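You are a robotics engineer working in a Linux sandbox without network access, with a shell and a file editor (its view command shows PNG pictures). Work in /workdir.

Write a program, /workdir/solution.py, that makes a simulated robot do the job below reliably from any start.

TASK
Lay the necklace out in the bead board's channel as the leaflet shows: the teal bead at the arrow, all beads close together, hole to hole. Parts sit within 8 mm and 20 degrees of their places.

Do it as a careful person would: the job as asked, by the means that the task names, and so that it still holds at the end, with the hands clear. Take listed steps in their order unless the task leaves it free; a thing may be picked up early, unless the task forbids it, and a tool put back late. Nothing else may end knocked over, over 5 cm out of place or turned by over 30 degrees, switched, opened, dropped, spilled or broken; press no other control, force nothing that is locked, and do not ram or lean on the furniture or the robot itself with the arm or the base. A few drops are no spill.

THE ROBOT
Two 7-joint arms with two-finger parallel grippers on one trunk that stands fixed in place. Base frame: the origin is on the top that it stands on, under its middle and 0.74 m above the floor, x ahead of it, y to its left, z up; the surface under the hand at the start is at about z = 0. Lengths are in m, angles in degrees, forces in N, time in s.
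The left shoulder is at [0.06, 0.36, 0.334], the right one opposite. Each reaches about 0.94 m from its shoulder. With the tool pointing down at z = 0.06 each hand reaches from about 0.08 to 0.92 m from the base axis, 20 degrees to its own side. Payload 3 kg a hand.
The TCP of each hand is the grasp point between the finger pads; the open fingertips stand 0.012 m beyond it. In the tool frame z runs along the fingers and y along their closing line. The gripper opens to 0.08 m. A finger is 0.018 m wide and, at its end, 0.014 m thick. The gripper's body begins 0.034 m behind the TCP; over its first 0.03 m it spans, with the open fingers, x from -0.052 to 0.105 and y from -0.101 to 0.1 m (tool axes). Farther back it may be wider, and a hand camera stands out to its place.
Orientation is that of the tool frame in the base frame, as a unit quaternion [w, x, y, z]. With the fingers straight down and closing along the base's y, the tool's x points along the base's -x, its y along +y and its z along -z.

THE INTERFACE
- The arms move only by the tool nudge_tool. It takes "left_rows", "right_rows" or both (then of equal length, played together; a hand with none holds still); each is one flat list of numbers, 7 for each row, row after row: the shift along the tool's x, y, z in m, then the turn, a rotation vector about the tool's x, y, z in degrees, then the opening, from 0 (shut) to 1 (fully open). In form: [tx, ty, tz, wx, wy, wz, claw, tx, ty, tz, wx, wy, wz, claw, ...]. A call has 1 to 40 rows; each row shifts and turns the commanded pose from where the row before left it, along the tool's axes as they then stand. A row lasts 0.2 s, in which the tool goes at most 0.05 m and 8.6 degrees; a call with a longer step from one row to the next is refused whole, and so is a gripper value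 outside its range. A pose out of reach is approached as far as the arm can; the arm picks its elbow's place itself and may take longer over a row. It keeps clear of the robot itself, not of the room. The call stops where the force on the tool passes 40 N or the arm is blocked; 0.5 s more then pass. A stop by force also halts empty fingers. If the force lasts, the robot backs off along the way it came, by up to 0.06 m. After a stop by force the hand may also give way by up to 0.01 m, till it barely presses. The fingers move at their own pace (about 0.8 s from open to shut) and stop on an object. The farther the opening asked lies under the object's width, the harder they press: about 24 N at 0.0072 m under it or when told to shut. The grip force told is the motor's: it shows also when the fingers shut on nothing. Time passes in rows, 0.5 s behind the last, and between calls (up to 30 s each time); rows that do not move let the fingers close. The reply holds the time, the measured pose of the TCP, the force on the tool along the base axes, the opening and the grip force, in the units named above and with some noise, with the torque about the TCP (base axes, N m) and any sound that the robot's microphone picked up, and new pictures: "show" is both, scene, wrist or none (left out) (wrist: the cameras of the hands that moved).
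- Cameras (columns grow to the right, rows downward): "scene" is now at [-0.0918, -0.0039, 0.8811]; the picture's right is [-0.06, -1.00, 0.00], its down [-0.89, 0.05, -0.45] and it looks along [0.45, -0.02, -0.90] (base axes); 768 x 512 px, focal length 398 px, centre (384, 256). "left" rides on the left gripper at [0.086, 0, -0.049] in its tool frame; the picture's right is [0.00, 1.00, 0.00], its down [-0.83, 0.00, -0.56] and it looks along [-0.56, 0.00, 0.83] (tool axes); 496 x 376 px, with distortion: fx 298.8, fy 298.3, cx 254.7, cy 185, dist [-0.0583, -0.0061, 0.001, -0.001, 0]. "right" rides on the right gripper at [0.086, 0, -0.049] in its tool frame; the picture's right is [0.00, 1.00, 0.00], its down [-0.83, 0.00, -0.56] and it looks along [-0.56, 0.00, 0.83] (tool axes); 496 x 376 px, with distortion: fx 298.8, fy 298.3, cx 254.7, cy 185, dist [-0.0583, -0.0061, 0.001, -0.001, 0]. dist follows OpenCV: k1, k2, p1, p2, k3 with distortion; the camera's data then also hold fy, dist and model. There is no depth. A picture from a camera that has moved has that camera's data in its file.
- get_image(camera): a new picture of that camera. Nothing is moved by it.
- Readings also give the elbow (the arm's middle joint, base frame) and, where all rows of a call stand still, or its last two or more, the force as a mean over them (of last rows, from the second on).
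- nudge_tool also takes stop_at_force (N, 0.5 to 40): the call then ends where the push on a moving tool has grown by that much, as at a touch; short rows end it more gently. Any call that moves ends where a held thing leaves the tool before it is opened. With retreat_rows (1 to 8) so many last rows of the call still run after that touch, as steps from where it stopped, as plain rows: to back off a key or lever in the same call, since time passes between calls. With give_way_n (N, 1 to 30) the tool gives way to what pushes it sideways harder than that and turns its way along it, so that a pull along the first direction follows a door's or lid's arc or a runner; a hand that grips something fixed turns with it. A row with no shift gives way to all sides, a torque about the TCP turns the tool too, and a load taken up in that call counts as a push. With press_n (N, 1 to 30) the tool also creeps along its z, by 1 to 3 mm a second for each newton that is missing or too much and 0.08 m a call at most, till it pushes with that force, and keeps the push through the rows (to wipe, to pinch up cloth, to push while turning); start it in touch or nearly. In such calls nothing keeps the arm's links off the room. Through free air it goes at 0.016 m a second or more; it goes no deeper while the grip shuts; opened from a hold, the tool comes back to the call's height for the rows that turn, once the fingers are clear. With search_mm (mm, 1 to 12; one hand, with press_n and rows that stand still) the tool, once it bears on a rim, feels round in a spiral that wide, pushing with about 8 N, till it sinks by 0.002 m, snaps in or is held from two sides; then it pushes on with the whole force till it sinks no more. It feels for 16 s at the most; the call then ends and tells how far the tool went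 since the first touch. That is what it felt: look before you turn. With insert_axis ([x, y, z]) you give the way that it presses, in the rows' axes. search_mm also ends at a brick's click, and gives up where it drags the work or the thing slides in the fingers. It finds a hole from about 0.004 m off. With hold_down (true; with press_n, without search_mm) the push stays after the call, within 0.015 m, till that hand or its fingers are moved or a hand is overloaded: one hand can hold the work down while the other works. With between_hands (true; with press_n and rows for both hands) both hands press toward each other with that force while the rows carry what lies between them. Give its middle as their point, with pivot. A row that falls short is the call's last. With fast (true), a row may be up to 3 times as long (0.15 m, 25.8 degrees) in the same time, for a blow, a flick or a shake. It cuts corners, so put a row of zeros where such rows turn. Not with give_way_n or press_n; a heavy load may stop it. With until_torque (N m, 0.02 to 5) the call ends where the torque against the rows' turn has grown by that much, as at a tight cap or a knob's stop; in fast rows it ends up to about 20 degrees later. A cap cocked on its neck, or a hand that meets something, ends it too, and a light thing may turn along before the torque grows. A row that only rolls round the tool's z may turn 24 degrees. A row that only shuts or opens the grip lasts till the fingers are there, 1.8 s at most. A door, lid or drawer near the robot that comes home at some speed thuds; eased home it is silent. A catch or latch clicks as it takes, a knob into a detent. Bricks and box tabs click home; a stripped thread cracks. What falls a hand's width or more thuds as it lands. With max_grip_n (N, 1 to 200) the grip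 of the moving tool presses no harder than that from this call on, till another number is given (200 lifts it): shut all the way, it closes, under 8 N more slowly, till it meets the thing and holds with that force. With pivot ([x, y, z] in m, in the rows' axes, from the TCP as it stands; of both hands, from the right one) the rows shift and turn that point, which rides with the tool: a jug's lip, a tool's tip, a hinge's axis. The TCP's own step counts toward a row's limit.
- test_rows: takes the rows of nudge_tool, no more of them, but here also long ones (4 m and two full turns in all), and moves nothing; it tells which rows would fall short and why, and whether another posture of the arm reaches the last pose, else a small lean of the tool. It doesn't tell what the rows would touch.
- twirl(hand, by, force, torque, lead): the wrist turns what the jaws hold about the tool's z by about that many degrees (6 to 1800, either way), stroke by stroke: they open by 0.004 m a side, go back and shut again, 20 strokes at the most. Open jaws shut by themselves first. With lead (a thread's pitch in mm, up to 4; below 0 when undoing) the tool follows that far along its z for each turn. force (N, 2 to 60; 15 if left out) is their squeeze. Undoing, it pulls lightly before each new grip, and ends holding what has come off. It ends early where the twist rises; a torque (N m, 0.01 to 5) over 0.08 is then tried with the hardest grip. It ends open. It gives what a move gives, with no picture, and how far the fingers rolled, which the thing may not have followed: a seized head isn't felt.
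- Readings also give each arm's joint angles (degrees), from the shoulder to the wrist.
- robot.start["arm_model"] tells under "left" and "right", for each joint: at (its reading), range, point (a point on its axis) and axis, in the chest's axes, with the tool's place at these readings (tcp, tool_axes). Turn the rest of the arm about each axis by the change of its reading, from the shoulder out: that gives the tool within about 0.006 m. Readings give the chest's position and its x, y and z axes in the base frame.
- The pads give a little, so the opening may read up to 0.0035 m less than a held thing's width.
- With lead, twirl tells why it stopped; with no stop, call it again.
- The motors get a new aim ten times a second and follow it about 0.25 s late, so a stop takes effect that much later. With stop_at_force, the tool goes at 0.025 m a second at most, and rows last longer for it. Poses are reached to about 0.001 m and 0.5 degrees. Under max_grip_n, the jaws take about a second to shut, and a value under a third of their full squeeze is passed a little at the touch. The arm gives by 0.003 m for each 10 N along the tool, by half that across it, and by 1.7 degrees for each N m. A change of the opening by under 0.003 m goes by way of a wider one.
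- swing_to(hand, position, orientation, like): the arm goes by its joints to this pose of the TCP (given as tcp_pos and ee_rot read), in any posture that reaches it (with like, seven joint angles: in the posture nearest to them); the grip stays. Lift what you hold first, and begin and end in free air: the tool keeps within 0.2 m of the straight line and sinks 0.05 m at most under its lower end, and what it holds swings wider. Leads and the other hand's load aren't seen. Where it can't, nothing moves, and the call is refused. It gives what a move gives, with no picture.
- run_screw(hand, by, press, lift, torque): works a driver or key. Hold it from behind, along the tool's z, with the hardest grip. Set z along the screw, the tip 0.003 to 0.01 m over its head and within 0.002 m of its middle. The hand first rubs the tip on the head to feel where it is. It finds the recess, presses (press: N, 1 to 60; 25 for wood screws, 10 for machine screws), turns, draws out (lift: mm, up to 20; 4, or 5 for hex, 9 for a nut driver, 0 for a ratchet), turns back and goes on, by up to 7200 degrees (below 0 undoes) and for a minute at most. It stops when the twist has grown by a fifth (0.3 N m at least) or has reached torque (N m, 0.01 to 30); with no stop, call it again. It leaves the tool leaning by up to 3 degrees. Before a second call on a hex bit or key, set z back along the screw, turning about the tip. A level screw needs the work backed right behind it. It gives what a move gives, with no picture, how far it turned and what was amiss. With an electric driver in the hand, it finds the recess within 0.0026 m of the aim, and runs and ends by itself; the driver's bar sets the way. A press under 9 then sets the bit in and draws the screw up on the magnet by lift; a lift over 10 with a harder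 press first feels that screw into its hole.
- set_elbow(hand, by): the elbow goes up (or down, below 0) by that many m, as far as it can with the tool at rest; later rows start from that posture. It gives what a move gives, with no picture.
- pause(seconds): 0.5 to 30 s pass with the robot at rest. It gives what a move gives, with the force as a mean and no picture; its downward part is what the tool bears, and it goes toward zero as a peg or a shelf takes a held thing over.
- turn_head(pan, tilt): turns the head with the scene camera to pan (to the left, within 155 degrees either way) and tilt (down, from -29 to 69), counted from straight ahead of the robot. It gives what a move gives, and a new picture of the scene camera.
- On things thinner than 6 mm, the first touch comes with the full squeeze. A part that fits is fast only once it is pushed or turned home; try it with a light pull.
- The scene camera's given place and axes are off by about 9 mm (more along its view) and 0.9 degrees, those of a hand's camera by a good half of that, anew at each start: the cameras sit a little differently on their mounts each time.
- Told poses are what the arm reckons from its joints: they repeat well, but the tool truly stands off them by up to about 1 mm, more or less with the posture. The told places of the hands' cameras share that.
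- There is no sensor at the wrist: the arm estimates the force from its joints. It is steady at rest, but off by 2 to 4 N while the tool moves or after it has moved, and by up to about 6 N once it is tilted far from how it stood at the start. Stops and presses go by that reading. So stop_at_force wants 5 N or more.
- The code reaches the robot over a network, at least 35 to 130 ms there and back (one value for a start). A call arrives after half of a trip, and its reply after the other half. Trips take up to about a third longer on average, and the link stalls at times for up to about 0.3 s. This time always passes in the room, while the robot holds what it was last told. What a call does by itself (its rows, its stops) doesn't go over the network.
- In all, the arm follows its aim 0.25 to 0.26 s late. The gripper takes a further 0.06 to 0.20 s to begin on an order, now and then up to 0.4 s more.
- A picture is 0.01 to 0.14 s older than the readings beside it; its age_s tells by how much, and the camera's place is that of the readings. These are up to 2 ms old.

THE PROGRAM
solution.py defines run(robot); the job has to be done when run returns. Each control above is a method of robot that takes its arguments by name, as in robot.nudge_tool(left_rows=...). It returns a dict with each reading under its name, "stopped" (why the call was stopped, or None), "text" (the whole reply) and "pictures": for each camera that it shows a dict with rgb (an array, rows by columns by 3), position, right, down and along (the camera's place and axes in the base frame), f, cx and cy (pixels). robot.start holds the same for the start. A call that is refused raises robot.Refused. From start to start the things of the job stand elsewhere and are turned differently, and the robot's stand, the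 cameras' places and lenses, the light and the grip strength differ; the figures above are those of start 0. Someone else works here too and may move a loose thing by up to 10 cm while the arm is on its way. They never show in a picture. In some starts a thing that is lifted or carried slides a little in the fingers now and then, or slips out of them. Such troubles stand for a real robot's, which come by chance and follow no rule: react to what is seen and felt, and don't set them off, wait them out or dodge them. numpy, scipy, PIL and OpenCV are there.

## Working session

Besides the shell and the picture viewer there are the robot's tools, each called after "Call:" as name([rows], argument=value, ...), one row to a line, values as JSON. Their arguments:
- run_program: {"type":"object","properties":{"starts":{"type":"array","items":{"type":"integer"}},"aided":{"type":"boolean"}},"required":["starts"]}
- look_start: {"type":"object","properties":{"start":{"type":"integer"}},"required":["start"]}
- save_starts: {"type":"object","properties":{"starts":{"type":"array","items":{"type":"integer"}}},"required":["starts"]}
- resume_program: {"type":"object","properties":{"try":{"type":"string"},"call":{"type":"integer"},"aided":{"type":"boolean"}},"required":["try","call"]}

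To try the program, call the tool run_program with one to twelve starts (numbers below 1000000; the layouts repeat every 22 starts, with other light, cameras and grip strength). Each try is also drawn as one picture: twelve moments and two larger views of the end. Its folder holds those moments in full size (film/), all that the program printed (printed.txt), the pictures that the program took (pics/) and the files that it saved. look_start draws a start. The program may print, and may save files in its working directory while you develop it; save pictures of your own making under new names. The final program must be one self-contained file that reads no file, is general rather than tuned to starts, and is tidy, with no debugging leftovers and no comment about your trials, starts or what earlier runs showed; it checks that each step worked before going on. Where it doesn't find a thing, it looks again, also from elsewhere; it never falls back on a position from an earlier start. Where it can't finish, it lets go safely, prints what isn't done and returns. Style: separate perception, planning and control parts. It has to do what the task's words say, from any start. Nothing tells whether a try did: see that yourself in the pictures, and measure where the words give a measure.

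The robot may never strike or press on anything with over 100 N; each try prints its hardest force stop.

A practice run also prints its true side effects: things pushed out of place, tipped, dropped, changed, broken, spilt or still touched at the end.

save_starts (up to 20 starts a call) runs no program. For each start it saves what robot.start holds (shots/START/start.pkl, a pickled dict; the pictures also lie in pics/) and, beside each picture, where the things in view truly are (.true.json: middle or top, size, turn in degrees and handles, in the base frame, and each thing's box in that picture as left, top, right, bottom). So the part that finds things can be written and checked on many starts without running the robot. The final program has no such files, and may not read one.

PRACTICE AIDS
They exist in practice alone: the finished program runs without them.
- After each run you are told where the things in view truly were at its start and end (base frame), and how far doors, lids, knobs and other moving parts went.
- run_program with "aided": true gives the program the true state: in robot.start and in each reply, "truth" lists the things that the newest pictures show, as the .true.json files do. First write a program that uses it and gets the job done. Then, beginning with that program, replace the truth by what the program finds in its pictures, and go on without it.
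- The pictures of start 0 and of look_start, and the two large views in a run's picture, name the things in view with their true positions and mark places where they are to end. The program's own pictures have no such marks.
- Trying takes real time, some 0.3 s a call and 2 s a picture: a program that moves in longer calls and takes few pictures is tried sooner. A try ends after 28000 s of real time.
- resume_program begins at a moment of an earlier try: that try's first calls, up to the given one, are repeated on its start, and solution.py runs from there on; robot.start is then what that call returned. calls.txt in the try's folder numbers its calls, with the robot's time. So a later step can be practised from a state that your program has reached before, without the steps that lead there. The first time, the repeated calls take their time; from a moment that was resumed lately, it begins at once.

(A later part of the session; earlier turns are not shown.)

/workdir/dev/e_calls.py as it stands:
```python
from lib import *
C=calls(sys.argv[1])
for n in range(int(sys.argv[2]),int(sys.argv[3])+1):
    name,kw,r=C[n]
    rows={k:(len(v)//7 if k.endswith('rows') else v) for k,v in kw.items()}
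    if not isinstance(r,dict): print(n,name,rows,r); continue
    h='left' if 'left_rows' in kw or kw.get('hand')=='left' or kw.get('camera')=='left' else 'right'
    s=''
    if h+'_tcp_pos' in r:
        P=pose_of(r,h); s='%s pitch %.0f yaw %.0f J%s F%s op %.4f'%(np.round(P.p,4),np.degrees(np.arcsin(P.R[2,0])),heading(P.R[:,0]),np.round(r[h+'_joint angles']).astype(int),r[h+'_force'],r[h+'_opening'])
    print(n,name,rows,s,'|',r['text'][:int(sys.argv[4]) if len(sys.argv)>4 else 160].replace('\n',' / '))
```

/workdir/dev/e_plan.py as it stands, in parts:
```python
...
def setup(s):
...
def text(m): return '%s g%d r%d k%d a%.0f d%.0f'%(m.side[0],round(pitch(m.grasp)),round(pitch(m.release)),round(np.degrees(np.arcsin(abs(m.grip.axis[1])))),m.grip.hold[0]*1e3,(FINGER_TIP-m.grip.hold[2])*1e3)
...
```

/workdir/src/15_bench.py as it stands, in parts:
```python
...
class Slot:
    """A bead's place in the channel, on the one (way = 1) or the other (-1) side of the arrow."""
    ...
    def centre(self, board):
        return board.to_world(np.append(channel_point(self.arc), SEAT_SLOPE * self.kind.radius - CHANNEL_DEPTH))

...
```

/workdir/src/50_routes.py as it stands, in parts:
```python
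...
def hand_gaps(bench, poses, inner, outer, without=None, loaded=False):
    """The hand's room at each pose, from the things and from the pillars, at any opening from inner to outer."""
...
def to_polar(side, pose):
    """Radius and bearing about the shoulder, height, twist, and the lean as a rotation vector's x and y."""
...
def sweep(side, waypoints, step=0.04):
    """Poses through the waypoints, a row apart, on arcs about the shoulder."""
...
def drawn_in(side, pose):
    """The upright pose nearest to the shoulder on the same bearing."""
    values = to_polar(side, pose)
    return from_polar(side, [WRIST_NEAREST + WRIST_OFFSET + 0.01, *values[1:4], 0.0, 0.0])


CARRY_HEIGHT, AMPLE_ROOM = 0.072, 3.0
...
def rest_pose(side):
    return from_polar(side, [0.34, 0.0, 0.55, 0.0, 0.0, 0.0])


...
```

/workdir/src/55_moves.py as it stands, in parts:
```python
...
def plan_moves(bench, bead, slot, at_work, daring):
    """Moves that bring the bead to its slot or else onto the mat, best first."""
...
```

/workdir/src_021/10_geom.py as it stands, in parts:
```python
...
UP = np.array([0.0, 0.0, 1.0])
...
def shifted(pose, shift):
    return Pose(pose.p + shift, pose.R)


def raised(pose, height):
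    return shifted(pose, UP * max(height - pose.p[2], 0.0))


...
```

Call:
run_program(starts=[80,68,70,72,76,77], aided=true)

```text
start 80: the program ran to its end; ended at 949 s after 712 calls; force stops 0; side effects: none; picture: runs/022_start80/film.png
truly, at the start (base frame, m): bead board middle [0.268, -0.012, 0.01], turned -93.0 degrees; large teal barrel bead middle [0.208, 0.205, 0.014], turned 33.0 degrees; gold melon bead middle [0.32, 0.217, 0.019], turned -90.0 degrees; gold melon bead middle [0.32, 0.161, 0.019], turned -90.0 degrees; red barrel bead middle [0.14, 0.237, 0.012], turned 154.0 degrees; red barrel bead middle [0.173, -0.348, 0.012], turned -107.0 degrees; white melon bead middle [0.438, -0.178, 0.011], turned -165.0 degrees; white melon bead middle [0.32, -0.313, 0.021], turned -162.0 degrees; blue barrel bead middle [0.33, -0.477, 0.011], turned 163.0 degrees; blue barrel bead middle [0.32, 0.273, 0.021], turned -90.0 degrees; orange faceted bead middle [0.439, 0.132, 0.01], turned -154.0 degrees; orange faceted bead middle [0.32, 0.329, 0.019], turned -90.0 degrees; green barrel bead middle [0.454, 0.264, 0.01], turned 172.0 degrees; green barrel bead middle [0.162, -0.187, 0.01], turned 161.0 degrees; purple faceted bead middle [0.32, -0.369, 0.018], turned -90.0 degrees; purple faceted bead middle [0.23, 0.364, 0.01], turned 57.0 degrees
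truly, at the end (base frame, m): bead board middle [0.268, -0.012, 0.01], turned -93.0 degrees; large teal barrel bead middle [0.196, -0.008, 0.032], turned 87.0 degrees; gold melon bead middle [0.199, -0.035, 0.028], turned -73.0 degrees; gold melon bead middle [0.202, 0.018, 0.027], turned 70.0 degrees; red barrel bead middle [0.207, -0.055, 0.03], turned 119.0 degrees; red barrel bead middle [0.212, 0.037, 0.03], turned -126.0 degrees; white melon bead middle [0.229, 0.054, 0.028], turned 35.0 degrees; white melon bead middle [0.222, -0.073, 0.028], turned 138.0 degrees; blue barrel bead middle [0.24, -0.087, 0.029], turned 150.0 degrees; blue barrel bead middle [0.248, 0.065, 0.029], turned 26.0 degrees; orange faceted bead middle [0.261, -0.095, 0.028], turned -13.0 degrees; orange faceted bead middle [0.27, 0.071, 0.028], turned 5.0 degrees; green barrel bead middle [0.293, 0.072, 0.027], turned -3.0 degrees; green barrel bead middle [0.283, -0.098, 0.027], turned 177.0 degrees; purple faceted bead middle [0.304, -0.099, 0.026], turned -3.0 degrees; purple faceted bead middle [0.313, 0.071, 0.026], turned -3.0 degrees
The necklace is laid out.

start 68: the program ran to its end; ended at 1198 s after 962 calls; force stops 0; side effects: none; picture: runs/022_start68/film.png
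truly, at the start (base frame, m): bead board middle [0.307, -0.02, 0.01], turned -90.0 degrees; large teal barrel bead middle [0.064, 0.155, 0.014], turned -101.0 degrees; gold melon bead middle [0.32, 0.217, 0.019], turned -90.0 degrees; gold melon bead middle [0.318, 0.122, 0.01], turned -170.0 degrees; red barrel bead middle [0.143, 0.235, 0.012], turned -77.0 degrees; red barrel bead middle [0.243, -0.409, 0.012], turned 107.0 degrees; white melon bead middle [0.416, -0.175, 0.011], turned -81.0 degrees; white melon bead middle [0.319, -0.285, 0.021], turned -167.0 degrees; blue barrel bead middle [0.438, -0.372, 0.011], turned 79.0 degrees; blue barrel bead middle [0.32, 0.273, 0.021], turned -90.0 degrees; orange faceted bead middle [0.37, 0.145, 0.02], turned 161.0 degrees; orange faceted bead middle [0.316, 0.374, 0.01], turned -1.0 degrees; green barrel bead middle [0.45, 0.296, 0.01], turned -78.0 degrees; green barrel bead middle [0.087, -0.211, 0.01], turned -32.0 degrees; purple faceted bead middle [0.289, -0.425, 0.009], turned -131.0 degrees; purple faceted bead middle [0.211, 0.285, 0.009], turned 132.0 degrees
truly, at the end (base frame, m): bead board middle [0.307, -0.02, 0.01], turned -90.0 degrees; large teal barrel bead middle [0.235, -0.021, 0.032], turned -88.0 degrees; gold melon bead middle [0.239, -0.046, 0.027], turned -73.0 degrees; gold melon bead middle [0.239, 0.006, 0.028], turned 73.0 degrees; red barrel bead middle [0.248, 0.025, 0.03], turned 59.0 degrees; red barrel bead middle [0.248, -0.067, 0.03], turned 121.0 degrees; white melon bead middle [0.264, 0.044, 0.028], turned 39.0 degrees; white melon bead middle [0.264, -0.084, 0.028], turned 140.0 degrees; blue barrel bead middle [0.283, -0.097, 0.029], turned 153.0 degrees; blue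 barrel bead middle [0.283, 0.056, 0.029], turned 28.0 degrees; orange faceted bead middle [0.305, 0.063, 0.028], turned -171.0 degrees; orange faceted bead middle [0.305, -0.104, 0.028], turned -7.0 degrees; green barrel bead middle [0.326, 0.064, 0.027], turned 0.0 degrees; green barrel bead middle [0.326, -0.105, 0.027], turned 180.0 degrees; purple faceted bead middle [0.346, -0.105, 0.026], turned 0.0 degrees; purple faceted bead middle [0.346, 0.064, 0.026], turned 180.0 degrees
The necklace is laid out.

start 70: the program ran to its end; ended at 1242 s after 877 calls; force stops 0; side effects: none; picture: runs/022_start70/film.png
truly, at the start (base frame, m): bead board middle [0.248, -0.02, 0.01], turned -90.0 degrees; large teal barrel bead middle [0.204, 0.143, 0.027], turned 78.0 degrees; gold melon bead middle [0.27, 0.217, 0.019], turned -90.0 degrees; gold melon bead middle [0.27, 0.161, 0.019], turned -90.0 degrees; red barrel bead middle [0.123, 0.164, 0.012], turned 86.0 degrees; red barrel bead middle [0.231, -0.39, 0.024], turned -141.0 degrees; white melon bead middle [0.413, -0.197, 0.011], turned -38.0 degrees; white melon bead middle [0.27, -0.257, 0.02], turned -90.0 degrees; blue barrel bead middle [0.357, -0.387, 0.011], turned -90.0 degrees; blue barrel bead middle [0.27, 0.273, 0.021], turned -90.0 degrees; orange faceted bead middle [0.384, 0.19, 0.01], turned -43.0 degrees; orange faceted bead middle [0.273, 0.408, 0.01], turned -88.0 degrees; green barrel bead middle [0.41, 0.248, 0.01], turned 86.0 degrees; green barrel bead middle [0.089, -0.228, 0.01], turned -134.0 degrees; purple faceted bead middle [0.094, 0.224, 0.009], turned 160.0 degrees; leaflet middle [0.56, 0.011, 0.133], turned -86.0 degrees
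truly, at the end (base frame, m): bead board middle [0.248, -0.02, 0.01], turned -90.0 degrees; large teal barrel bead middle [0.176, -0.02, 0.032], turned 92.0 degrees; gold melon bead middle [0.18, -0.046, 0.027], turned -74.0 degrees; gold melon bead middle [0.18, 0.006, 0.027], turned 73.0 degrees; red barrel bead middle [0.189, 0.026, 0.03], turned -121.0 degrees; red barrel bead middle [0.189, -0.066, 0.03], turned 123.0 degrees; white melon bead middle [0.204, 0.044, 0.028], turned -141.0 degrees; white melon bead middle [0.204, -0.084, 0.028], turned 141.0 degrees; blue barrel bead middle [0.223, -0.096, 0.029], turned -26.0 degrees; blue barrel bead middle [0.223, 0.056, 0.029], turned 27.0 degrees; orange faceted bead middle [0.245, 0.064, 0.028], turned 12.0 degrees; orange faceted bead middle [0.244, -0.103, 0.028], turned -8.0 degrees; green barrel bead middle [0.266, 0.065, 0.027], turned 0.0 degrees; green barrel bead middle [0.266, -0.105, 0.027], turned -180.0 degrees; purple faceted bead middle [0.286, -0.105, 0.026], turned 0.0 degrees; black barrel bead middle [0.307, -0.105, 0.026], turned 179.0 degrees
The necklace is laid out.

start 72: the program ran to its end; ended at 898 s after 680 calls; force stops 0; side effects: none; picture: runs/022_start72/film.png
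truly, at the start (base frame, m): bead board middle [0.341, -0.035, 0.01], turned -173.0 degrees; large teal barrel bead middle [0.222, 0.181, 0.014], turned -36.0 degrees; gold melon bead middle [0.351, 0.211, 0.019], turned -88.0 degrees; gold melon bead middle [0.352, 0.155, 0.019], turned -88.0 degrees; red barrel bead middle [0.284, 0.255, 0.025], turned 90.0 degrees; red barrel bead middle [0.222, -0.264, 0.012], turned 82.0 degrees; white melon bead middle [0.425, -0.198, 0.01], turned 118.0 degrees; white melon bead middle [0.32, -0.316, 0.02], turned -93.0 degrees; blue barrel bead middle [0.415, -0.365, 0.011], turned 78.0 degrees; blue barrel bead middle [0.349, 0.267, 0.021], turned -88.0 degrees; orange faceted bead middle [0.402, 0.17, 0.019], turned -88.0 degrees; orange faceted bead middle [0.353, 0.384, 0.01], turned -137.0 degrees; green barrel bead middle [0.508, 0.286, 0.01], turned -170.0 degrees; green barrel bead middle [0.27, -0.285, 0.019], turned -90.0 degrees; purple faceted bead middle [0.345, -0.459, 0.009], turned 115.0 degrees; purple faceted bead middle [0.223, 0.323, 0.009], turned 115.0 degrees
truly, at the end (base frame, m): bead board middle [0.341, -0.035, 0.01], turned -173.0 degrees; large teal barrel bead middle [0.333, 0.036, 0.032], turned 4.0 degrees; gold melon bead middle [0.307, 0.029, 0.028], turned -158.0 degrees; gold melon bead middle [0.359, 0.035, 0.027], turned -10.0 degrees; red barrel bead middle [0.288, 0.017, 0.03], turned 38.0 degrees; red barrel bead middle [0.38, 0.028, 0.03], turned 154.0 degrees; white melon bead middle [0.399, 0.015, 0.028], turned 136.0 degrees; white melon bead middle [0.272, -0.001, 0.028], turned -122.0 degrees; blue barrel bead middle [0.262, -0.021, 0.029], turned -110.0 degrees;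 blue barrel bead middle [0.413, -0.002, 0.029], turned -55.0 degrees; orange faceted bead middle [0.423, -0.024, 0.028], turned -76.0 degrees; orange faceted bead middle [0.258, -0.044, 0.028], turned 91.0 degrees; green barrel bead middle [0.428, -0.045, 0.027], turned 97.0 degrees; green barrel bead middle [0.259, -0.066, 0.027], turned -83.0 degrees; purple faceted bead middle [0.261, -0.087, 0.026], turned -83.0 degrees; purple faceted bead middle [0.43, -0.064, 0.026], turned -81.0 degrees
The necklace is laid out.

start 76: the program ran to its end; ended at 1959 s after 1488 calls; force stops 0; side effects: none; picture: runs/022_start76/film.png
truly, at the start (base frame, m): bead board middle [0.31, -0.126, 0.01], turned -87.0 degrees; large teal barrel bead middle [0.181, 0.078, 0.014], turned -109.0 degrees; gold melon bead middle [0.32, 0.117, 0.019], turned -90.0 degrees; gold melon bead middle [0.32, 0.074, 0.02], turned 5.0 degrees; red barrel bead middle [0.143, 0.146, 0.012], turned -110.0 degrees; white melon bead middle [0.416, -0.3, 0.011], turned -30.0 degrees; white melon bead middle [0.32, -0.357, 0.02], turned -90.0 degrees; blue barrel bead middle [0.444, -0.514, 0.011], turned -38.0 degrees; blue barrel bead middle [0.32, 0.173, 0.021], turned -90.0 degrees; orange faceted bead middle [0.37, 0.075, 0.019], turned -90.0 degrees; orange faceted bead middle [0.32, 0.246, 0.02], turned -26.0 degrees; green barrel bead middle [0.506, 0.122, 0.01], turned 153.0 degrees; green barrel bead middle [0.27, -0.411, 0.02], turned -143.0 degrees; purple faceted bead middle [0.32, -0.469, 0.018], turned -90.0 degrees; purple faceted bead middle [0.172, 0.203, 0.009], turned -119.0 degrees; black barrel bead middle [0.32, -0.301, 0.018], turned -90.0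 degrees
truly, at the end (base frame, m): bead board middle [0.31, -0.126, 0.01], turned -87.0 degrees; large teal barrel bead middle [0.238, -0.129, 0.032], turned -89.0 degrees; gold melon bead middle [0.243, -0.155, 0.028], turned 110.0 degrees; gold melon bead middle [0.241, -0.103, 0.028], turned 77.0 degrees; red barrel bead middle [0.253, -0.175, 0.03], turned 126.0 degrees; white melon bead middle [0.262, -0.064, 0.028], turned -131.0 degrees; white melon bead middle [0.27, -0.192, 0.028], turned 144.0 degrees; blue barrel bead middle [0.289, -0.203, 0.029], turned -24.0 degrees; blue barrel bead middle [0.281, -0.051, 0.029], turned 28.0 degrees; orange faceted bead middle [0.303, -0.042, 0.028], turned 10.0 degrees; orange faceted bead middle [0.311, -0.209, 0.028], turned -4.0 degrees; green barrel bead middle [0.324, -0.04, 0.027], turned -176.0 degrees; green barrel bead middle [0.333, -0.209, 0.027], turned -177.0 degrees; purple faceted bead middle [0.355, -0.208, 0.026], turned 3.0 degrees; purple faceted bead middle [0.344, -0.039, 0.026], turned 3.0 degrees; black barrel bead middle [0.374, -0.207, 0.026], turned -177.0 degrees
Not done: the red bead on the left isn't in place

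start 77: the program ran to its end; ended at 1019 s after 734 calls; force stops 0; side effects: none; picture: runs/022_start77/film.png
truly, at the start (base frame, m): bead board middle [0.314, 0.092, 0.01], turned -92.0 degrees; large teal barrel bead middle [0.137, 0.235, 0.014], turned -46.0 degrees; gold melon bead middle [0.32, 0.317, 0.019], turned -90.0 degrees; gold melon bead middle [0.32, 0.261, 0.019], turned -90.0 degrees; red barrel bead middle [0.268, 0.387, 0.023], turned 172.0 degrees; red barrel bead middle [0.268, -0.315, 0.012], turned -18.0 degrees; white melon bead middle [0.417, -0.101, 0.011], turned 89.0 degrees; white melon bead middle [0.32, -0.157, 0.02], turned -90.0 degrees; blue barrel bead middle [0.371, -0.353, 0.011], turned 34.0 degrees; blue barrel bead middle [0.32, 0.373, 0.021], turned -90.0 degrees; orange faceted bead middle [0.37, 0.275, 0.019], turned -90.0 degrees; orange faceted bead middle [0.323, 0.48, 0.01], turned 62.0 degrees; green barrel bead middle [0.37, 0.415, 0.019], turned -90.0 degrees; green barrel bead middle [0.113, -0.12, 0.01], turned -1.0 degrees; purple faceted bead middle [0.277, -0.382, 0.009], turned -154.0 degrees; black barrel bead middle [0.32, -0.101, 0.018], turned -90.0 degrees
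truly, at the end (base frame, m): bead board middle [0.314, 0.092, 0.01], turned -92.0 degrees; large teal barrel bead middle [0.242, 0.095, 0.032], turned -94.0 degrees; gold melon bead middle [0.245, 0.069, 0.027], turned -75.0 degrees; gold melon bead middle [0.247, 0.121, 0.027], turned 71.0 degrees; red barrel bead middle [0.257, 0.141, 0.03], turned -123.0 degrees; red barrel bead middle [0.254, 0.049, 0.03], turned 118.0 degrees; white melon bead middle [0.274, 0.158, 0.028], turned -143.0 degrees; white melon bead middle [0.269, 0.03, 0.028], turned 139.0 degrees; blue barrel bead middle [0.287, 0.017, 0.029], turned -29.0 degrees; blue barrel bead middle [0.293, 0.17, 0.029], turned 26.0 degrees; orange faceted bead middle [0.315, 0.176, 0.028], turned 7.0 degrees; orange faceted bead middle [0.309, 0.009, 0.028], turned -12.0 degrees; green barrel bead middle [0.337, 0.176, 0.027], turned 178.0 degrees; green barrel bead middle [0.331, 0.007, 0.027], turned -8.0 degrees; purple faceted bead middle [0.352, 0.006, 0.026], turned 178.0 degrees; purple faceted bead middle [0.357, 0.176, 0.026], turned 178.0 degrees
The necklace is laid out.
```

```bash
cd /workdir; for s in 80 68 70 72 77; do echo == $s; grep -c refused runs/022_start$s/log.txt; grep "TROUBLE\|SHOVE\|STOPPED\|REFUSED\|survey" runs/022_start$s/log.txt | cut -c1-140; done; echo == 76; grep -n "red\|TROUBLE\|SHOVE\|survey" runs/022_start76/log.txt | cut -c1-170 | head -50
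```

```text
== 80
2
[64 72] survey 19 0 [ 0.2682 -0.0125  0.02  ] -92.96083786848351 Frame(origin=array([0.488, 0.   , 0.   ]), yaw=-2.0) 2
[219 292] SHOVE left [ 0.228  -0.284   0.0159] [ 0.261  -0.284   0.0159]
[248 328] survey 19 4 [ 0.2689 -0.0124  0.02  ] -92.81291033836976 Frame(origin=array([0.488, 0.   , 0.   ]), yaw=-2.0) 2
== 68
0
[65 74] survey 19 0 [ 0.3071 -0.0203  0.02  ] -90.18491731442954 Frame(origin=array([ 0.496, -0.092,  0.   ]), yaw=-10.0) 2
[98 108] STOPPED stopped in row 11 (right hand): the held thing left the tool; the commanded pose is now the measured one
[98 108] TROUBLE Trouble('stopped in row 11 (right hand): the held thing left the tool; the commanded pose is now the measured one')
[131 142] survey 19 0 [ 0.3071 -0.02    0.02  ] -90.18251754090738 Frame(origin=array([ 0.496, -0.092,  0.   ]), yaw=-10.0) 2
[196 238] STOPPED stopped in row 11 (right hand): the force on the tool changed by as much as was asked; the commanded pose now lies on the 
[535 700] STOPPED stopped in row 1 (left hand): the held thing left the tool; the commanded pose is now the measured one
[535 700] TROUBLE Trouble('stopped in row 1 (left hand): the held thing left the tool; the commanded pose is now the measured one')
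[566 729] survey 19 12 [ 0.3067 -0.0206  0.02  ] -90.10446904009501 Frame(origin=array([ 0.496, -0.092,  0.   ]), yaw=-10.5) 2
[601 787] TROUBLE Trouble('a purple bead has moved')
[629 818] survey 19 13 [ 0.3069 -0.0205  0.02  ] -90.16537107272025 Frame(origin=array([ 0.496, -0.092,  0.   ]), yaw=-10.0) 2
== 70
4
[64 78] survey 19 0 [ 0.2481 -0.0188  0.02  ] -90.26290119570677 Frame(origin=array([0.464, 0.004, 0.   ]), yaw=4.0) 2
[255 393] STOPPED stopped in row 12 (right hand): the force on the tool changed by as much as was asked; the commanded pose now lies on the 
[283 434] STOPPED stopped in row 12 (left hand): the force on the tool changed by as much as was asked; the commanded pose now lies on the r
[397 607] TROUBLE Trouble('the fingers met something beside a green bead')
[426 644] survey 19 11 [ 0.2469 -0.0187  0.02  ] -90.25768822173326 Frame(origin=array([0.464, 0.004, 0.   ]), yaw=4.0) 2
[439 669] TROUBLE Trouble('the fingers met something beside a green bead')
[467 701] survey 19 11 [ 0.2468 -0.0191  0.02  ] -90.25572111452307 Frame(origin=array([0.464, 0.004, 0.   ]), yaw=4.0) 2
[567 847] STOPPED stopped in row 9 (right hand): the arm was blocked (arm near the robot's body); the commanded pose is now the measured one
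[567 847] TROUBLE Trouble("stopped in row 9 (right hand): the arm was blocked (arm near the robot's body); the commanded pose is now the mea
[595 878] survey 19 14 [ 0.2476 -0.0187  0.02  ] -90.28384180022381 Frame(origin=array([0.464, 0.004, 0.   ]), yaw=4.0) 2
[610 904] STOPPED stopped in row 6 (right hand): the arm was blocked (arm near the robot's body); the commanded pose is now the measured one
[610 904] TROUBLE Trouble('the fingers met something beside a purple bead')
[639 938] survey 19 14 [ 0.2477 -0.0186  0.02  ] -90.27126160850462 Frame(origin=array([0.464, 0.004, 0.   ]), yaw=4.0) 2
== 72
0
[64 75] survey 19 0 [ 0.3404 -0.0361  0.02  ] -172.50820384281002 Frame(origin=array([ 0.508, -0.02 ,  0.   ]), yaw=-2.0) 2
== 77
41
[64 75] survey 19 0 [0.3131 0.0926 0.02  ] -91.71566675633463 Frame(origin=array([0.504, 0.004, 0.   ]), yaw=-6.0) 2
[254 356] STOPPED stopped in row 14 (right hand): the held thing left the tool; the commanded pose is now the measured one
[254 356] TROUBLE Trouble('stopped in row 14 (right hand): the held thing left the tool; the commanded pose is now the measured one')
[286 387] survey 19 6 [0.3131 0.0927 0.02  ] -91.82142190011804 Frame(origin=array([0.504, 0.004, 0.   ]), yaw=-6.0) 2
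== 76
3:[64 72] survey 19 0 [ 0.3078 -0.1254  0.02  ] -86.65153738393889 Frame(origin=array([ 0.46 , -0.124,  0.   ]), yaw=1.5) 2
42:[163 212]   inspect red l n1 sc 0.89 m 0.15 d(0.1 -0.1 0.0) el 1 | err(0.4 0.1 -0.0) yaw -0
43:[166 214]   inspect red l n2 sc 0.90 m 0.16 d(-0.6 -0.3 -0.4) da 0 el 0 | err(-0.2 -0.3 -0.4) yaw 0
69:[171 236]   inspect red r n1 sc 0.85 m 0.20 d(-1.1 0.1 0.0) el 0 | err(0.1 0.0 -1.1) yaw -0
70:[174 242]   inspect red r n2 sc 0.89 m 0.29 d(-0.2 -0.1 0.4) da 1 el 1 | err(-0.1 -0.1 -0.7) yaw 1
71:[176 244] MOVE the red bead on the right VIA MAT r g0 r0 k0 a0 d8 [0.1429 0.1459 0.0153]
72:[179 250]   hover red r n1 sc 0.91 m 0.28 d(-0.1 -0.2 0.0) da 2 el 0 | err(-0.3 -0.3 -0.7) yaw -0
76:[196 278]   inspect red l n1 sc 0.92 m 0.17 d(-0.1 0.6 0.0) da 0 el 0 | err(-0.3 0.3 -0.4) yaw 0
77:[199 280]   inspect red l n2 sc 0.92 m 0.19 d(-0.5 -0.5 -0.5) da 0 el 0 | err(-0.9 -0.2 -0.9) yaw 0
103:[204 301]   inspect red l n1 sc 0.93 m 0.26 d(-0.2 -2.4 0.0) da 2 el 1 | err(0.4 -0.6 -0.5) yaw 0
104:[207 306]   inspect red l n2 sc 0.94 m 0.26 d(-0.4 0.2 0.4) da 1 el 0 | err(0.1 -0.4 -0.1) yaw 0
105:[209 308] MOVE the red bead on the right  l g0 r0 k0 a0 d6 [ 0.3391 -0.1264  0.0379]
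106:[212 310]   hover red l n1 sc 0.97 m 0.36 d(0.3 0.2 0.0) da 0 el 0 | err(0.4 -0.2 -0.1) yaw 0
111:[224 324]   check red l n1 sc 0.89 m 0.28 d(1.8 -0.8 -0.6) da 3 el 2 | err(0.9 -1.1 -0.1) yaw 2 | along 2.0 across 0.6 angle 4
112:[227 328]   inspect red l n1 sc 0.90 m 0.19 d(-0.2 -0.1 0.0) da 1 el 0 | err(-1.1 -0.3 -0.9) yaw -1
113:[230 329]   inspect red l n2 sc 0.89 m 0.18 d(-0.4 -0.3 -0.3) da 1 el 0 | err(-1.5 -0.6 -1.2) yaw -0
139:[232 338] TROUBLE NoWay('no red bead is to be had')
140:[261 374] survey 19 4 [ 0.3077 -0.1255  0.02  ] -86.62853510567567 Frame(origin=array([ 0.46 , -0.124,  0.   ]), yaw=1.5) 2
141:[264 384]   inspect red l n1 sc 0.90 m 0.16 d(-0.1 1.2 0.0) el 0 | err(-0.1 0.3 -0.0) yaw 0
142:[267 385]   inspect red l n2 sc 0.88 m 0.13 d(-0.4 -0.3 -0.4) da 0 el 0 | err(-0.5 -0.0 -0.4) yaw 1
168:[269 394] TROUBLE NoWay('no red bead is to be had')
169:[297 428] survey 19 4 [ 0.308  -0.1258  0.02  ] -86.66950606644676 Frame(origin=array([ 0.46 , -0.124,  0.   ]), yaw=1.5) 2
170:[300 438]   inspect red l n1 sc 0.88 m 0.16 d(0.5 0.2 0.0) el 0 | err(-0.1 0.1 -0.0) yaw -1
171:[303 440]   inspect red l n2 sc 0.87 m 0.11 d(-0.5 -0.3 -0.5) da 1 el 0 | err(-0.6 -0.2 -0.5) yaw 1
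197:[305 448] TROUBLE NoWay('no red bead is to be had')
198:[333 482] survey 19 4 [ 0.3079 -0.1255  0.02  ] -86.68455813872498 Frame(origin=array([ 0.46 , -0.124,  0.   ]), yaw=1.5) 2
363:[792 1115]   check red l n1 sc 0.61 m 0.12 d(-1.2 2.9 0.0) da 9 el 3 | err(0.7 0.7 -0.1) yaw -5 | along -0.6 across 0.7 angle 6
371:[816 1130]   inspect red l n1 sc 0.87 m 0.12 d(0.4 1.3 0.0) el 0 | err(0.2 0.5 0.0) yaw 1
372:[819 1131]   inspect red l n2 sc 0.87 m 0.13 d(-0.6 -0.5 -0.5) da 0 el 0 | err(-0.4 0.0 -0.5) yaw 1
397:[822 1141] TROUBLE NoWay('no red bead is to be had')
398:[850 1175] survey 19 18 [ 0.3078 -0.1256  0.02  ] -86.65504842470709 Frame(origin=array([ 0.46 , -0.124,  0.   ]), yaw=1.5) 2
399:[853 1185]   inspect red l n1 sc 0.91 m 0.18 d(0.5 0.5 0.0) el 0 | err(0.2 0.4 -0.0) yaw 0
400:[856 1186]   inspect red l n2 sc 0.91 m 0.17 d(-0.5 -0.3 -0.4) da 0 el 1 | err(-0.2 0.1 -0.4) yaw -0
425:[859 1197] TROUBLE NoWay('no red bead is to be had')
426:[887 1231] survey 19 18 [ 0.3079 -0.1256  0.02  ] -86.67160848321566 Frame(origin=array([ 0.46 , -0.124,  0.   ]), yaw=1.5) 2
427:[890 1240]   inspect red l n1 sc 0.90 m 0.16 d(0.9 0.8 0.0) el 0 | err(0.5 0.5 -0.0) yaw 0
428:[893 1242]   inspect red l n2 sc 0.90 m 0.18 d(-0.6 -0.4 -0.5) da 0 el 0 | err(-0.1 0.1 -0.5) yaw -0
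453:[896 1252] TROUBLE NoWay('no red bead is to be had')
455:[924 1286] survey 19 18 [ 0.3078 -0.1255  0.02  ] -86.67769844263464 Frame(origin=array([ 0.46 , -0.124,  0.   ]), yaw=1.5) 2
466:[957 1311]   check red l n1 sc 0.61 m 0.10 d(-0.6 -1.4 0.0) da 6 el 1 | err(0.0 -0.6 -0.1) yaw -0 | along -0.3 across -0.2 angle 1
474:[981 1331]   inspect red l n1 sc 0.88 m 0.17 d(0.4 0.4 0.0) el 0 | err(0.1 0.1 -0.0) yaw -0
475:[984 1333]   inspect red l n2 sc 0.89 m 0.17 d(-0.3 -0.2 -0.3) da 0 el 0 | err(-0.2 -0.1 -0.3) yaw -0
500:[986 1341] TROUBLE NoWay('no red bead is to be had')
501:[1014 1375] survey 19 18 [ 0.308  -0.1259  0.02  ] -86.63951341011398 Frame(origin=array([ 0.46 , -0.124,  0.   ]), yaw=1.5) 2
502:[1017 1385]   inspect red l n1 sc 0.89 m 0.14 d(-0.4 0.5 0.0) el 0 | err(-0.0 0.2 -0.0) yaw 0
503:[1020 1387]   inspect red l n2 sc 0.89 m 0.16 d(-0.3 -0.3 -0.2) da 0 el 0 | err(-0.3 -0.1 -0.2) yaw 0
528:[1023 1397] TROUBLE NoWay('no red bead is to be had')
529:[1051 1431] survey 19 18 [ 0.3082 -0.1258  0.02  ] -86.66269133427794 Frame(origin=array([ 0.46 , -0.124,  0.   ]), yaw=1.5) 2
530:[1054 1441]   inspect red l n1 sc 0.84 m 0.11 d(-0.4 0.2 0.0) el 0 | err(-0.1 0.0 -0.0) yaw -1
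531:[1057 1443]   inspect red l n2 sc 0.86 m 0.13 d(-0.6 -0.2 -0.7) da 1 el 0 | err(-0.8 -0.2 -0.7) yaw -1
```

View /workdir/shots/10/pics/000_scene.png

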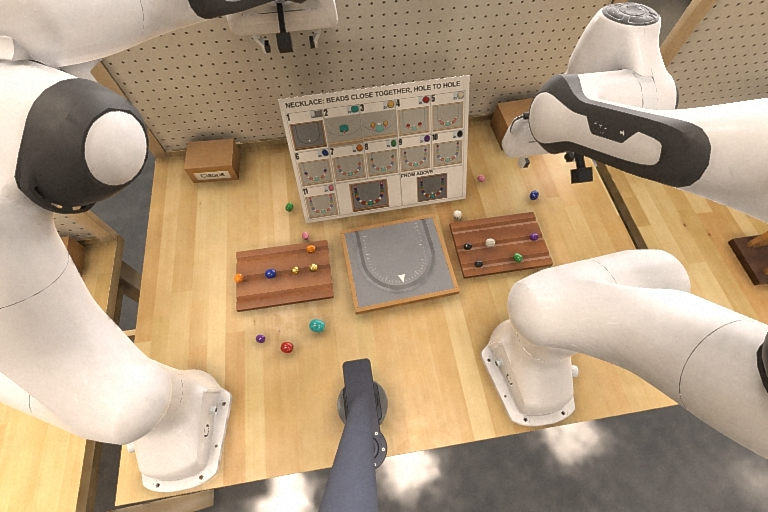

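```bash
cd /workdir; sed -n '44,68p' runs/022_start76/log.txt | cut -c1-200; echo; sed -n '143,167p' runs/022_start76/log.txt | cut -c1-100 | head -8; echo; grep refused runs/022_start77/log.txt | cut -c1-170 | awk 'NR%4==1'; echo; grep -B6 "TROUBLE" runs/022_start70/log.txt | grep "MOVE\|STOPP\|TROUB" | cut -c1-170
```

```text
[168 223]   refused r g53 r10 k80 a-3 d4 False False 
[168 223]   refused r g53 r10 k80 a-3 d4 False False 
[168 223]   refused r g53 r15 k70 a-3 d4 False False 
[168 223]   refused r g53 r15 k70 a-3 d4 False False 
[168 223]   refused r g50 r20 k60 a0 d4 False False 
[168 223]   refused r g50 r20 k60 a0 d4 False False 
[168 223]   refused r g53 r20 k60 a-3 d4 False False 
[168 223]   refused r g53 r20 k60 a-3 d4 False False 
[168 223]   refused r g56 r10 k80 a-8 d6 False False 
[168 223]   refused r g56 r10 k80 a-8 d6 False False 
[168 223]   refused r g53 r30 k50 a-3 d4 False False 
[168 223]   refused r g53 r30 k50 a-3 d4 False False 
[168 223]   refused r g53 r35 k40 a-3 d4 False False 
[168 223]   refused r g53 r35 k40 a-3 d4 False False 
[168 223]   refused r g56 r15 k70 a-5 d3 False False 
[168 223]   refused r g56 r15 k70 a-5 d3 False False 
[168 223]   refused r g56 r20 k60 a-5 d3 False False 
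[168 223]   refused r g56 r20 k60 a-5 d3 False False 
[168 223]   refused r g56 r30 k50 a-5 d3 False False 
[168 223]   refused r g56 r30 k50 a-5 d3 False False 
[168 223]   refused r g56 r40 k30 a-5 d3 False False 
[168 223]   refused r g56 r40 k30 a-5 d3 False False 
[168 223]   refused r g56 r35 k40 a-5 d3 False False 
[168 223]   refused r g56 r35 k40 a-5 d3 False False 
[168 223]   refused r g53 r53 k40 a-2 d3 False False 

[269 394]   refused r g53 r10 k80 a-3 d4 False False 
[269 394]   refused r g53 r10 k80 a-3 d4 False False 
[269 394]   refused r g53 r15 k70 a-3 d4 False False 
[269 394]   refused r g53 r15 k70 a-3 d4 False False 
[269 394]   refused r g50 r20 k60 a0 d4 False False 
[269 394]   refused r g50 r20 k60 a0 d4 False False 
[269 394]   refused r g53 r20 k60 a-3 d4 False False 
[269 394]   refused r g53 r20 k60 a-3 d4 False False 

[73 95]   refused r g-10 r-11 k0 a-2 d8 True True right hand would fall short: row 4, 5, 6, 7 (row 4: the arm would meet the robot's body; short by 0.001 m and 5.0 degree
[369 520]   refused l g20 r15 k20 a0 d4 False False 
[369 520]   refused l g25 r20 k20 a-3 d4 False False 
[369 520]   refused l g25 r15 k30 a-3 d4 False False 
[369 520]   refused l g30 r20 k30 a-3 d4 False False 
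[369 520]   refused l g30 r20 k20 a-3 d4 False False 
[369 520]   refused l g-30 r-20 k40 a0 d3 False False 
[511 734]   refused l g45 r5 k77 a-3 d4 False False 
[511 734]   refused l g45 r10 k68 a-3 d3 False False 
[511 734]   refused l g50 r25 k59 a-3 d4 False False 
[511 734]   refused l g53 r25 k59 a-5 d4 False False 

[393 602] MOVE the green bead on the right VIA MAT l g-20 r-15 k0 a-3 d3 [ 0.0926 -0.2239  0.0168]
[397 607] TROUBLE Trouble('the fingers met something beside a green bead')
[435 663] MOVE the green bead on the right VIA MAT l g-20 r-15 k30 a0 d3 [ 0.0891 -0.2258  0.0168]
[439 669] TROUBLE Trouble('the fingers met something beside a green bead')
[567 847] STOPPED stopped in row 9 (right hand): the arm was blocked (arm near the robot's body); the commanded pose is now the measured one
[567 847] TROUBLE Trouble("stopped in row 9 (right hand): the arm was blocked (arm near the robot's body); the commanded pose is now the measured one")
[606 896] MOVE the purple bead on the left VIA MAT r g-20 r0 k90 a0 d4 [0.0922 0.2221 0.0158]
[610 904] STOPPED stopped in row 6 (right hand): the arm was blocked (arm near the robot's body); the commanded pose is now the measured one
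[610 904] TROUBLE Trouble('the fingers met something beside a purple bead')
```

```bash
cd /workdir/dev; cat > e_10.py <<'EOF'
from e_plan import *
s=int(sys.argv[1]); name=sys.argv[2]; sg=int(sys.argv[3])
bench,true=setup(s)
b=max((b for b in bench.beads if b.kind.name==name),key=lambda b:sg*b.centre[1]); b.centre,b.axis=true[b]
print(b.centre,b.axis)
slot=Slot(b.kind,1)
for m in islice(plan_moves(bench,b,slot,'right',False),0,3,2):
    print(text(m), to_polar(m.side,m.grasp).round(2))
    start,goal=rest_pose(m.side),shifted(m.grasp,UP*.04); side=m.side
    for height in (CARRY_HEIGHT, 0.15, 0.33):
        ends = [raised(start, height), raised(goal, height)]
        near, ahead = [drawn_in(side, end) for end in ends], [shifted(end, [0.08, 0.0, 0.0]) for end in ends]
        for detour in ([], near[1:], ahead[1:]):
            path = sweep(side, [ends[0], *detour, ends[1]], 0.015)
            g=hand_gaps(bench,path,m.opening,m.opening)
            print(height,len(detour),g[0].round(1),g[-1].round(1),g.min(0).round(1),g.argmin(0),len(g))
EOF
python e_10.py 10 red -1; python e_10.py 11 purple 1;  python e_10.py 11 orange 1
```

```text
[ 0.14110245 -0.46755354  0.012     ] [-0.42261826 -0.90630779  0.        ]
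r g53 r10 k80 a-3 d4 [ 1.400e-01 -5.241e+01  2.000e-02  1.741e+01 -2.800e-01  8.800e-01]
0.072 0 [ 33.8 336. ] [ 4.3 25.8] [-6.  25.8] [31 40] 42
0.072 1 [ 33.8 336. ] [ 4.3 25.8] [-1.4 25.8] [23 53] 55
0.072 1 [ 33.8 336. ] [ 4.3 25.8] [-16.6  25.8] [35 42] 44
0.15 0 [ 33.8 336. ] [ 4.3 25.8] [-5.9 25.8] [28 36] 38
0.15 1 [ 33.8 336. ] [ 4.3 25.8] [-1.5 25.8] [20 48] 50
0.15 1 [ 33.8 336. ] [ 4.3 25.8] [-16.6  25.8] [31 38] 40
0.33 0 [ 33.8 336. ] [ 4.3 25.8] [-5.9 25.8] [22 29] 31
0.33 1 [ 33.8 336. ] [ 4.3 25.8] [-1.4 25.8] [15 40] 42
0.33 1 [ 33.8 336. ] [ 4.3 25.8] [-15.9  25.8] [21 28] 30
r g50 r10 k70 a0 d4 [ 1.400e-01 -5.266e+01  2.000e-02  7.660e+00 -1.200e-01  8.600e-01]
0.072 0 [ 33.8 336. ] [12.  23.2] [-5.1 23.2] [26 40] 42
0.072 1 [ 33.8 336. ] [12.  23.2] [-1.3 23.2] [23 53] 55
0.072 1 [ 33.8 336. ] [12.  23.2] [-13.8  23.2] [30 42] 44
0.15 0 [ 33.8 336. ] [12.  23.2] [-5.2 23.2] [24 36] 38
0.15 1 [ 33.8 336. ] [12.  23.2] [-1.4 23.2] [20 48] 50
0.15 1 [ 33.8 336. ] [12.  23.2] [-13.4  23.2] [27 38] 40
0.33 0 [ 33.8 336. ] [12.  23.2] [-5.5 23.2] [19 29] 31
0.33 1 [ 33.8 336. ] [12.  23.2] [-1.6 23.2] [15 40] 42
0.33 1 [ 33.8 336. ] [12.  23.2] [-13.8  23.2] [18 28] 30
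[0.20161208 0.44157238 0.009     ] [ 0.66913061 -0.74314483  0.        ]
l g45 r5 k80 a-3 d4 [ 1.70e-01  3.04e+01  2.00e-02  2.16e+01 -2.90e-01  7.30e-01]
0.072 0 [ 33.8 336. ] [ 4.8 56.9] [-4.9 56.9] [27 36] 38
0.072 1 [ 33.8 336. ] [ 4.8 56.9] [-1.5 56.9] [35 47] 49
0.072 1 [ 33.8 336. ] [ 4.8 56.9] [-15.8  56.9] [33 40] 42
0.15 0 [ 33.8 336. ] [ 4.8 56.9] [-4.9 56.9] [24 32] 34
0.15 1 [ 33.8 336. ] [ 4.8 56.9] [-1.5 56.9] [30 42] 44
0.15 1 [ 33.8 336. ] [ 4.8 56.9] [-15.9  56.9] [28 35] 37
0.33 0 [ 33.8 336. ] [ 4.8 56.9] [-5.  56.9] [16 22] 24
0.33 1 [ 33.8 336. ] [ 4.8 56.9] [-1.5 56.9] [19 31] 33
0.33 1 [ 33.8 336. ] [ 4.8 56.9] [-16.   56.9] [18 25] 27
l g50 r5 k80 a-5 d6 [ 1.600e-01  3.012e+01  2.000e-02  2.188e+01 -3.300e-01  8.100e-01]
0.072 0 [ 33.8 336. ] [ 2.6 69.7] [-7.3 69.7] [27 36] 38
0.072 1 [ 33.8 336. ] [ 2.6 69.7] [-1.8 69.7] [36 47] 49
0.072 1 [ 33.8 336. ] [ 2.6 69.7] [-18.5  69.7] [32 40] 42
0.15 0 [ 33.8 336. ] [ 2.6 69.7] [-7.3 69.7] [24 32] 34
0.15 1 [ 33.8 336. ] [ 2.6 69.7] [-1.8 69.7] [31 42] 44
0.15 1 [ 33.8 336. ] [ 2.6 69.7] [-18.1  69.7] [28 35] 37
0.33 0 [ 33.8 336. ] [ 2.6 69.7] [-7.6 69.7] [17 23] 25
0.33 1 [ 33.8 336. ] [ 2.6 69.7] [-1.8 69.7] [20 31] 33
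0.33 1 [ 33.8 336. ] [ 2.6 69.7] [-18.5  69.7] [18 25] 27
[0.32329421 0.48041163 0.01      ] [0.46947156 0.88294759 0.        ]
l g-20 r-20 k20 a2 d3 [ 2.900e-01  2.470e+01  2.000e-02 -1.227e+02 -2.900e-01  1.900e-01]
0.072 0 [ 33.8 336. ] [  2.1 208.7] [ -3. 198.] [28 29] 36
0.072 1 [ 33.8 336. ] [  2.1 208.7] [ -1.8 208.7] [36 38] 40
0.072 1 [ 33.8 336. ] [  2.1 208.7] [-13.  208.7] [34 39] 41
0.15 0 [ 33.8 336. ] [  2.1 208.7] [ -2.9 197.9] [24 25] 31
0.15 1 [ 33.8 336. ] [  2.1 208.7] [ -1.8 208.7] [31 33] 35
0.15 1 [ 33.8 336. ] [  2.1 208.7] [-13.  208.7] [29 34] 36
0.33 0 [ 33.8 336. ] [  2.1 208.7] [ -2.8 198.3] [15 16] 20
0.33 1 [ 33.8 336. ] [  2.1 208.7] [ -1.8 208.7] [20 22] 24
0.33 1 [ 33.8 336. ] [  2.1 208.7] [-13.  208.7] [18 23] 25
l g-20 r-15 k20 a0 d4 [ 2.90e-01  2.50e+01  2.00e-02 -1.23e+02 -2.90e-01  1.90e-01]
0.072 0 [ 33.8 336. ] [  2.  211.4] [ -3.1 199.9] [28 29] 36
0.072 1 [ 33.8 336. ] [  2.  211.4] [ -1.7 211.4] [36 38] 40
0.072 1 [ 33.8 336. ] [  2.  211.4] [-13.4 211.4] [34 39] 41
0.15 0 [ 33.8 336. ] [  2.  211.4] [ -3.  199.9] [24 25] 31
0.15 1 [ 33.8 336. ] [  2.  211.4] [ -1.7 211.4] [31 33] 35
0.15 1 [ 33.8 336. ] [  2.  211.4] [-13.4 211.4] [29 34] 36
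0.33 0 [ 33.8 336. ] [  2.  211.4] [ -2.9 200.3] [15 15] 20
0.33 1 [ 33.8 336. ] [  2.  211.4] [ -1.7 211.4] [20 22] 24
0.33 1 [ 33.8 336. ] [  2.  211.4] [-13.4 211.4] [18 23] 25
```

```bash
cd /workdir/dev; python e_calls.py 022_start70 394 398 330; python e_calls.py 022_start70 439 439 330; python e_calls.py 022_start70 564 567 330; python e_calls.py 022_start70 607 610 330; grep -n "green\|purple" ../runs/022_start70/log.txt | grep MOVE | cut -c1-150
```

```text
394 test_rows {'left_rows': 3}  | every row is in reach
395 nudge_tool {'left_rows': 3} [ 0.0937 -0.2238  0.0573] pitch -20 yaw 46 J[ 30  49  48 123 -54  19 -19] F[-1.7, -0.2, -1.7] op 0.0306 | time: 605.5 / left_tcp_pos: [0.0937, -0.2238, 0.0573] / left_ee_rot: [0.07, 0.906, 0.386, -0.161] / left_force: [-1.7, -0.2, -1.7] / left_moment: [0.14, -0.08, 0.13] / left_opening: 0.0306 / left_finger_force: 0.0 / left_joint angles: [30.3, 49.1, 48.0, 122.8, -53.7, 19.2, -18.7] / left_elbow: [0.266, 0.1681, 0.4991] / right_tcp_pos: [0.402, -0.3
396 get_image {'camera': 'left'}  | taken
397 nudge_tool {'left_rows': 12, 'stop_at_force': 14} [ 0.0936 -0.2235  0.0541] pitch -20 yaw 46 J[ 31  49  48 123 -54  19 -18] F[-1.8, -0.3, -1.8] op 0.0306 | time: 606.8 / left_tcp_pos: [0.0936, -0.2235, 0.0541] / left_ee_rot: [0.069, 0.906, 0.386, -0.16] / left_force: [-1.8, -0.3, -1.8] / left_moment: [0.15, -0.14, 0.15] / left_opening: 0.0306 / left_finger_force: 0.1 / left_joint angles: [30.7, 49.4, 47.5, 122.6, -54.0, 18.9, -18.5] / left_elbow: [0.266, 0.1671, 0.498] / left hand out of reach, appr
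398 test_rows {'left_rows': 2}  | every row is in reach
439 nudge_tool {'left_rows': 12, 'stop_at_force': 14} [ 0.089  -0.2257  0.0541] pitch -20 yaw 76 J[ 60  36  20 127 -42   2  12] F[-2.8, 0.0, -0.6] op 0.0330 | time: 668.8 / left_tcp_pos: [0.089, -0.2257, 0.0541] / left_ee_rot: [0.107, 0.778, 0.603, -0.138] / left_force: [-2.8, 0.0, -0.6] / left_moment: [0.03, -0.31, 0.19] / left_opening: 0.033 / left_finger_force: 0.0 / left_joint angles: [59.5, 35.5, 20.3, 126.7, -42.4, 2.5, 12.1] / left_elbow: [0.1611, 0.133, 0.546] / left hand out of reach, approach
564 nudge_tool {'right_rows': 12} [0.1081 0.2156 0.0747] pitch -20 yaw -29 J[ 40  37  40 126 -10  20 -68] F[0.1, 0.8, 0.9] op 0.0404 | time: 843.9 / left_tcp_pos: [0.3995, 0.3586, 0.5504] / left_ee_rot: [0.001, 0.002, 1.0, 0.0] / left_force: [-1.2, -0.6, -1.7] / left_moment: [0.05, -0.13, 0.1] / left_opening: 0.0244 / left_finger_force: 0.1 / left_joint angles: [-16.9, -37.7, 10.9, 120.8, 6.7, 96.2, -7.7] / left_elbow: [-0.0592, 0.3079, 0.6342] / right_tcp_pos: [0.1081, 0.2156, 
565 get_image {'camera': 'right'}  | taken
566 test_rows {'right_rows': 9}  | every row is in reach
567 nudge_tool {'right_rows': 9} [0.0952 0.2064 0.075 ] pitch -19 yaw -82 J[ 76  27  10 134   0   1 -14] F[0.7, 0.1, -0.5] op 0.0404 | time: 846.6 / left_tcp_pos: [0.3995, 0.3585, 0.5504] / left_ee_rot: [0.001, 0.002, 1.0, 0.0] / left_force: [-2.1, -0.6, -1.0] / left_moment: [0.07, -0.25, 0.07] / left_opening: 0.0244 / left_finger_force: 0.1 / left_joint angles: [-16.9, -37.7, 10.9, 120.8, 6.7, 96.2, -7.7] / left_elbow: [-0.0592, 0.3079, 0.6342] / right_tcp_pos: [0.0952, 0.2064,
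607 test_rows {'right_rows': 13}  | every row is in reach
608 nudge_tool {'right_rows': 13} [0.0928 0.2218 0.0556] pitch -20 yaw -110 J[ 97  32 -12 130 -21   0  38] F[-0.3, -0.4, -0.7] op 0.0300 | time: 901.6 / left_tcp_pos: [0.4004, 0.3598, 0.5496] / left_ee_rot: [0.0, 0.002, 1.0, 0.0] / left_force: [-0.6, 0.2, -1.0] / left_moment: [0.15, -0.11, 0.08] / left_opening: 0.08 / left_finger_force: 0.0 / left_joint angles: [-11.5, -36.9, 7.4, 120.8, 4.5, 95.9, -5.3] / left_elbow: [-0.06, 0.325, 0.636] / right_tcp_pos: [0.0928, 0.2218, 0.0556] / r
609 get_image {'camera': 'right'}  | taken
610 nudge_tool {'right_rows': 11, 'stop_at_force': 14} [0.0928 0.222  0.0369] pitch -20 yaw -110 J[ 96  35 -12 129 -21  -2  38] F[0.5, 0.9, -0.3] op 0.0300 | time: 903.8 / left_tcp_pos: [0.4005, 0.3598, 0.5496] / left_ee_rot: [0.0, 0.002, 1.0, 0.0] / left_force: [-0.7, -0.3, -0.5] / left_moment: [0.17, -0.11, 0.09] / left_opening: 0.08 / left_finger_force: 0.1 / left_joint angles: [-11.5, -36.9, 7.4, 120.8, 4.5, 95.9, -5.3] / left_elbow: [-0.06, 0.325, 0.636] / right_tcp_pos: [0.0928, 0.222, 0.0369] / r
126:[393 602] MOVE the green bead on the right VIA MAT l g-20 r-15 k0 a-3 d3 [ 0.0926 -0.2239  0.0168]
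132:[435 663] MOVE the green bead on the right VIA MAT l g-20 r-15 k30 a0 d3 [ 0.0891 -0.2258  0.0168]
140:[478 718] MOVE the green bead on the right VIA MAT l g-20 r-10 k50 a-3 d3 [ 0.0882 -0.2226  0.0162]
147:[500 750] MOVE the green bead on the right  l g20 r20 k0 a-2 d3 [ 0.2778 -0.0194  0.0387]
156:[522 779] MOVE the green bead on the left  l g-5 r-6 k10 a0 d4 [0.4104 0.2488 0.0163]
165:[546 812] MOVE the purple bead on the right  r g0 r-1 k0 a0 d4 [ 0.4146 -0.4295  0.0161]
180:[606 896] MOVE the purple bead on the left VIA MAT r g-20 r0 k90 a0 d4 [0.0922 0.2221 0.0158]
187:[648 958] MOVE the purple bead on the left VIA MAT r g-20 r-15 k20 a0 d4 [0.0953 0.2228 0.016 ]
194:[670 986] MOVE the purple bead on the left  r g0 r0 k0 a0 d4 [ 0.2584 -0.017   0.0366]
```

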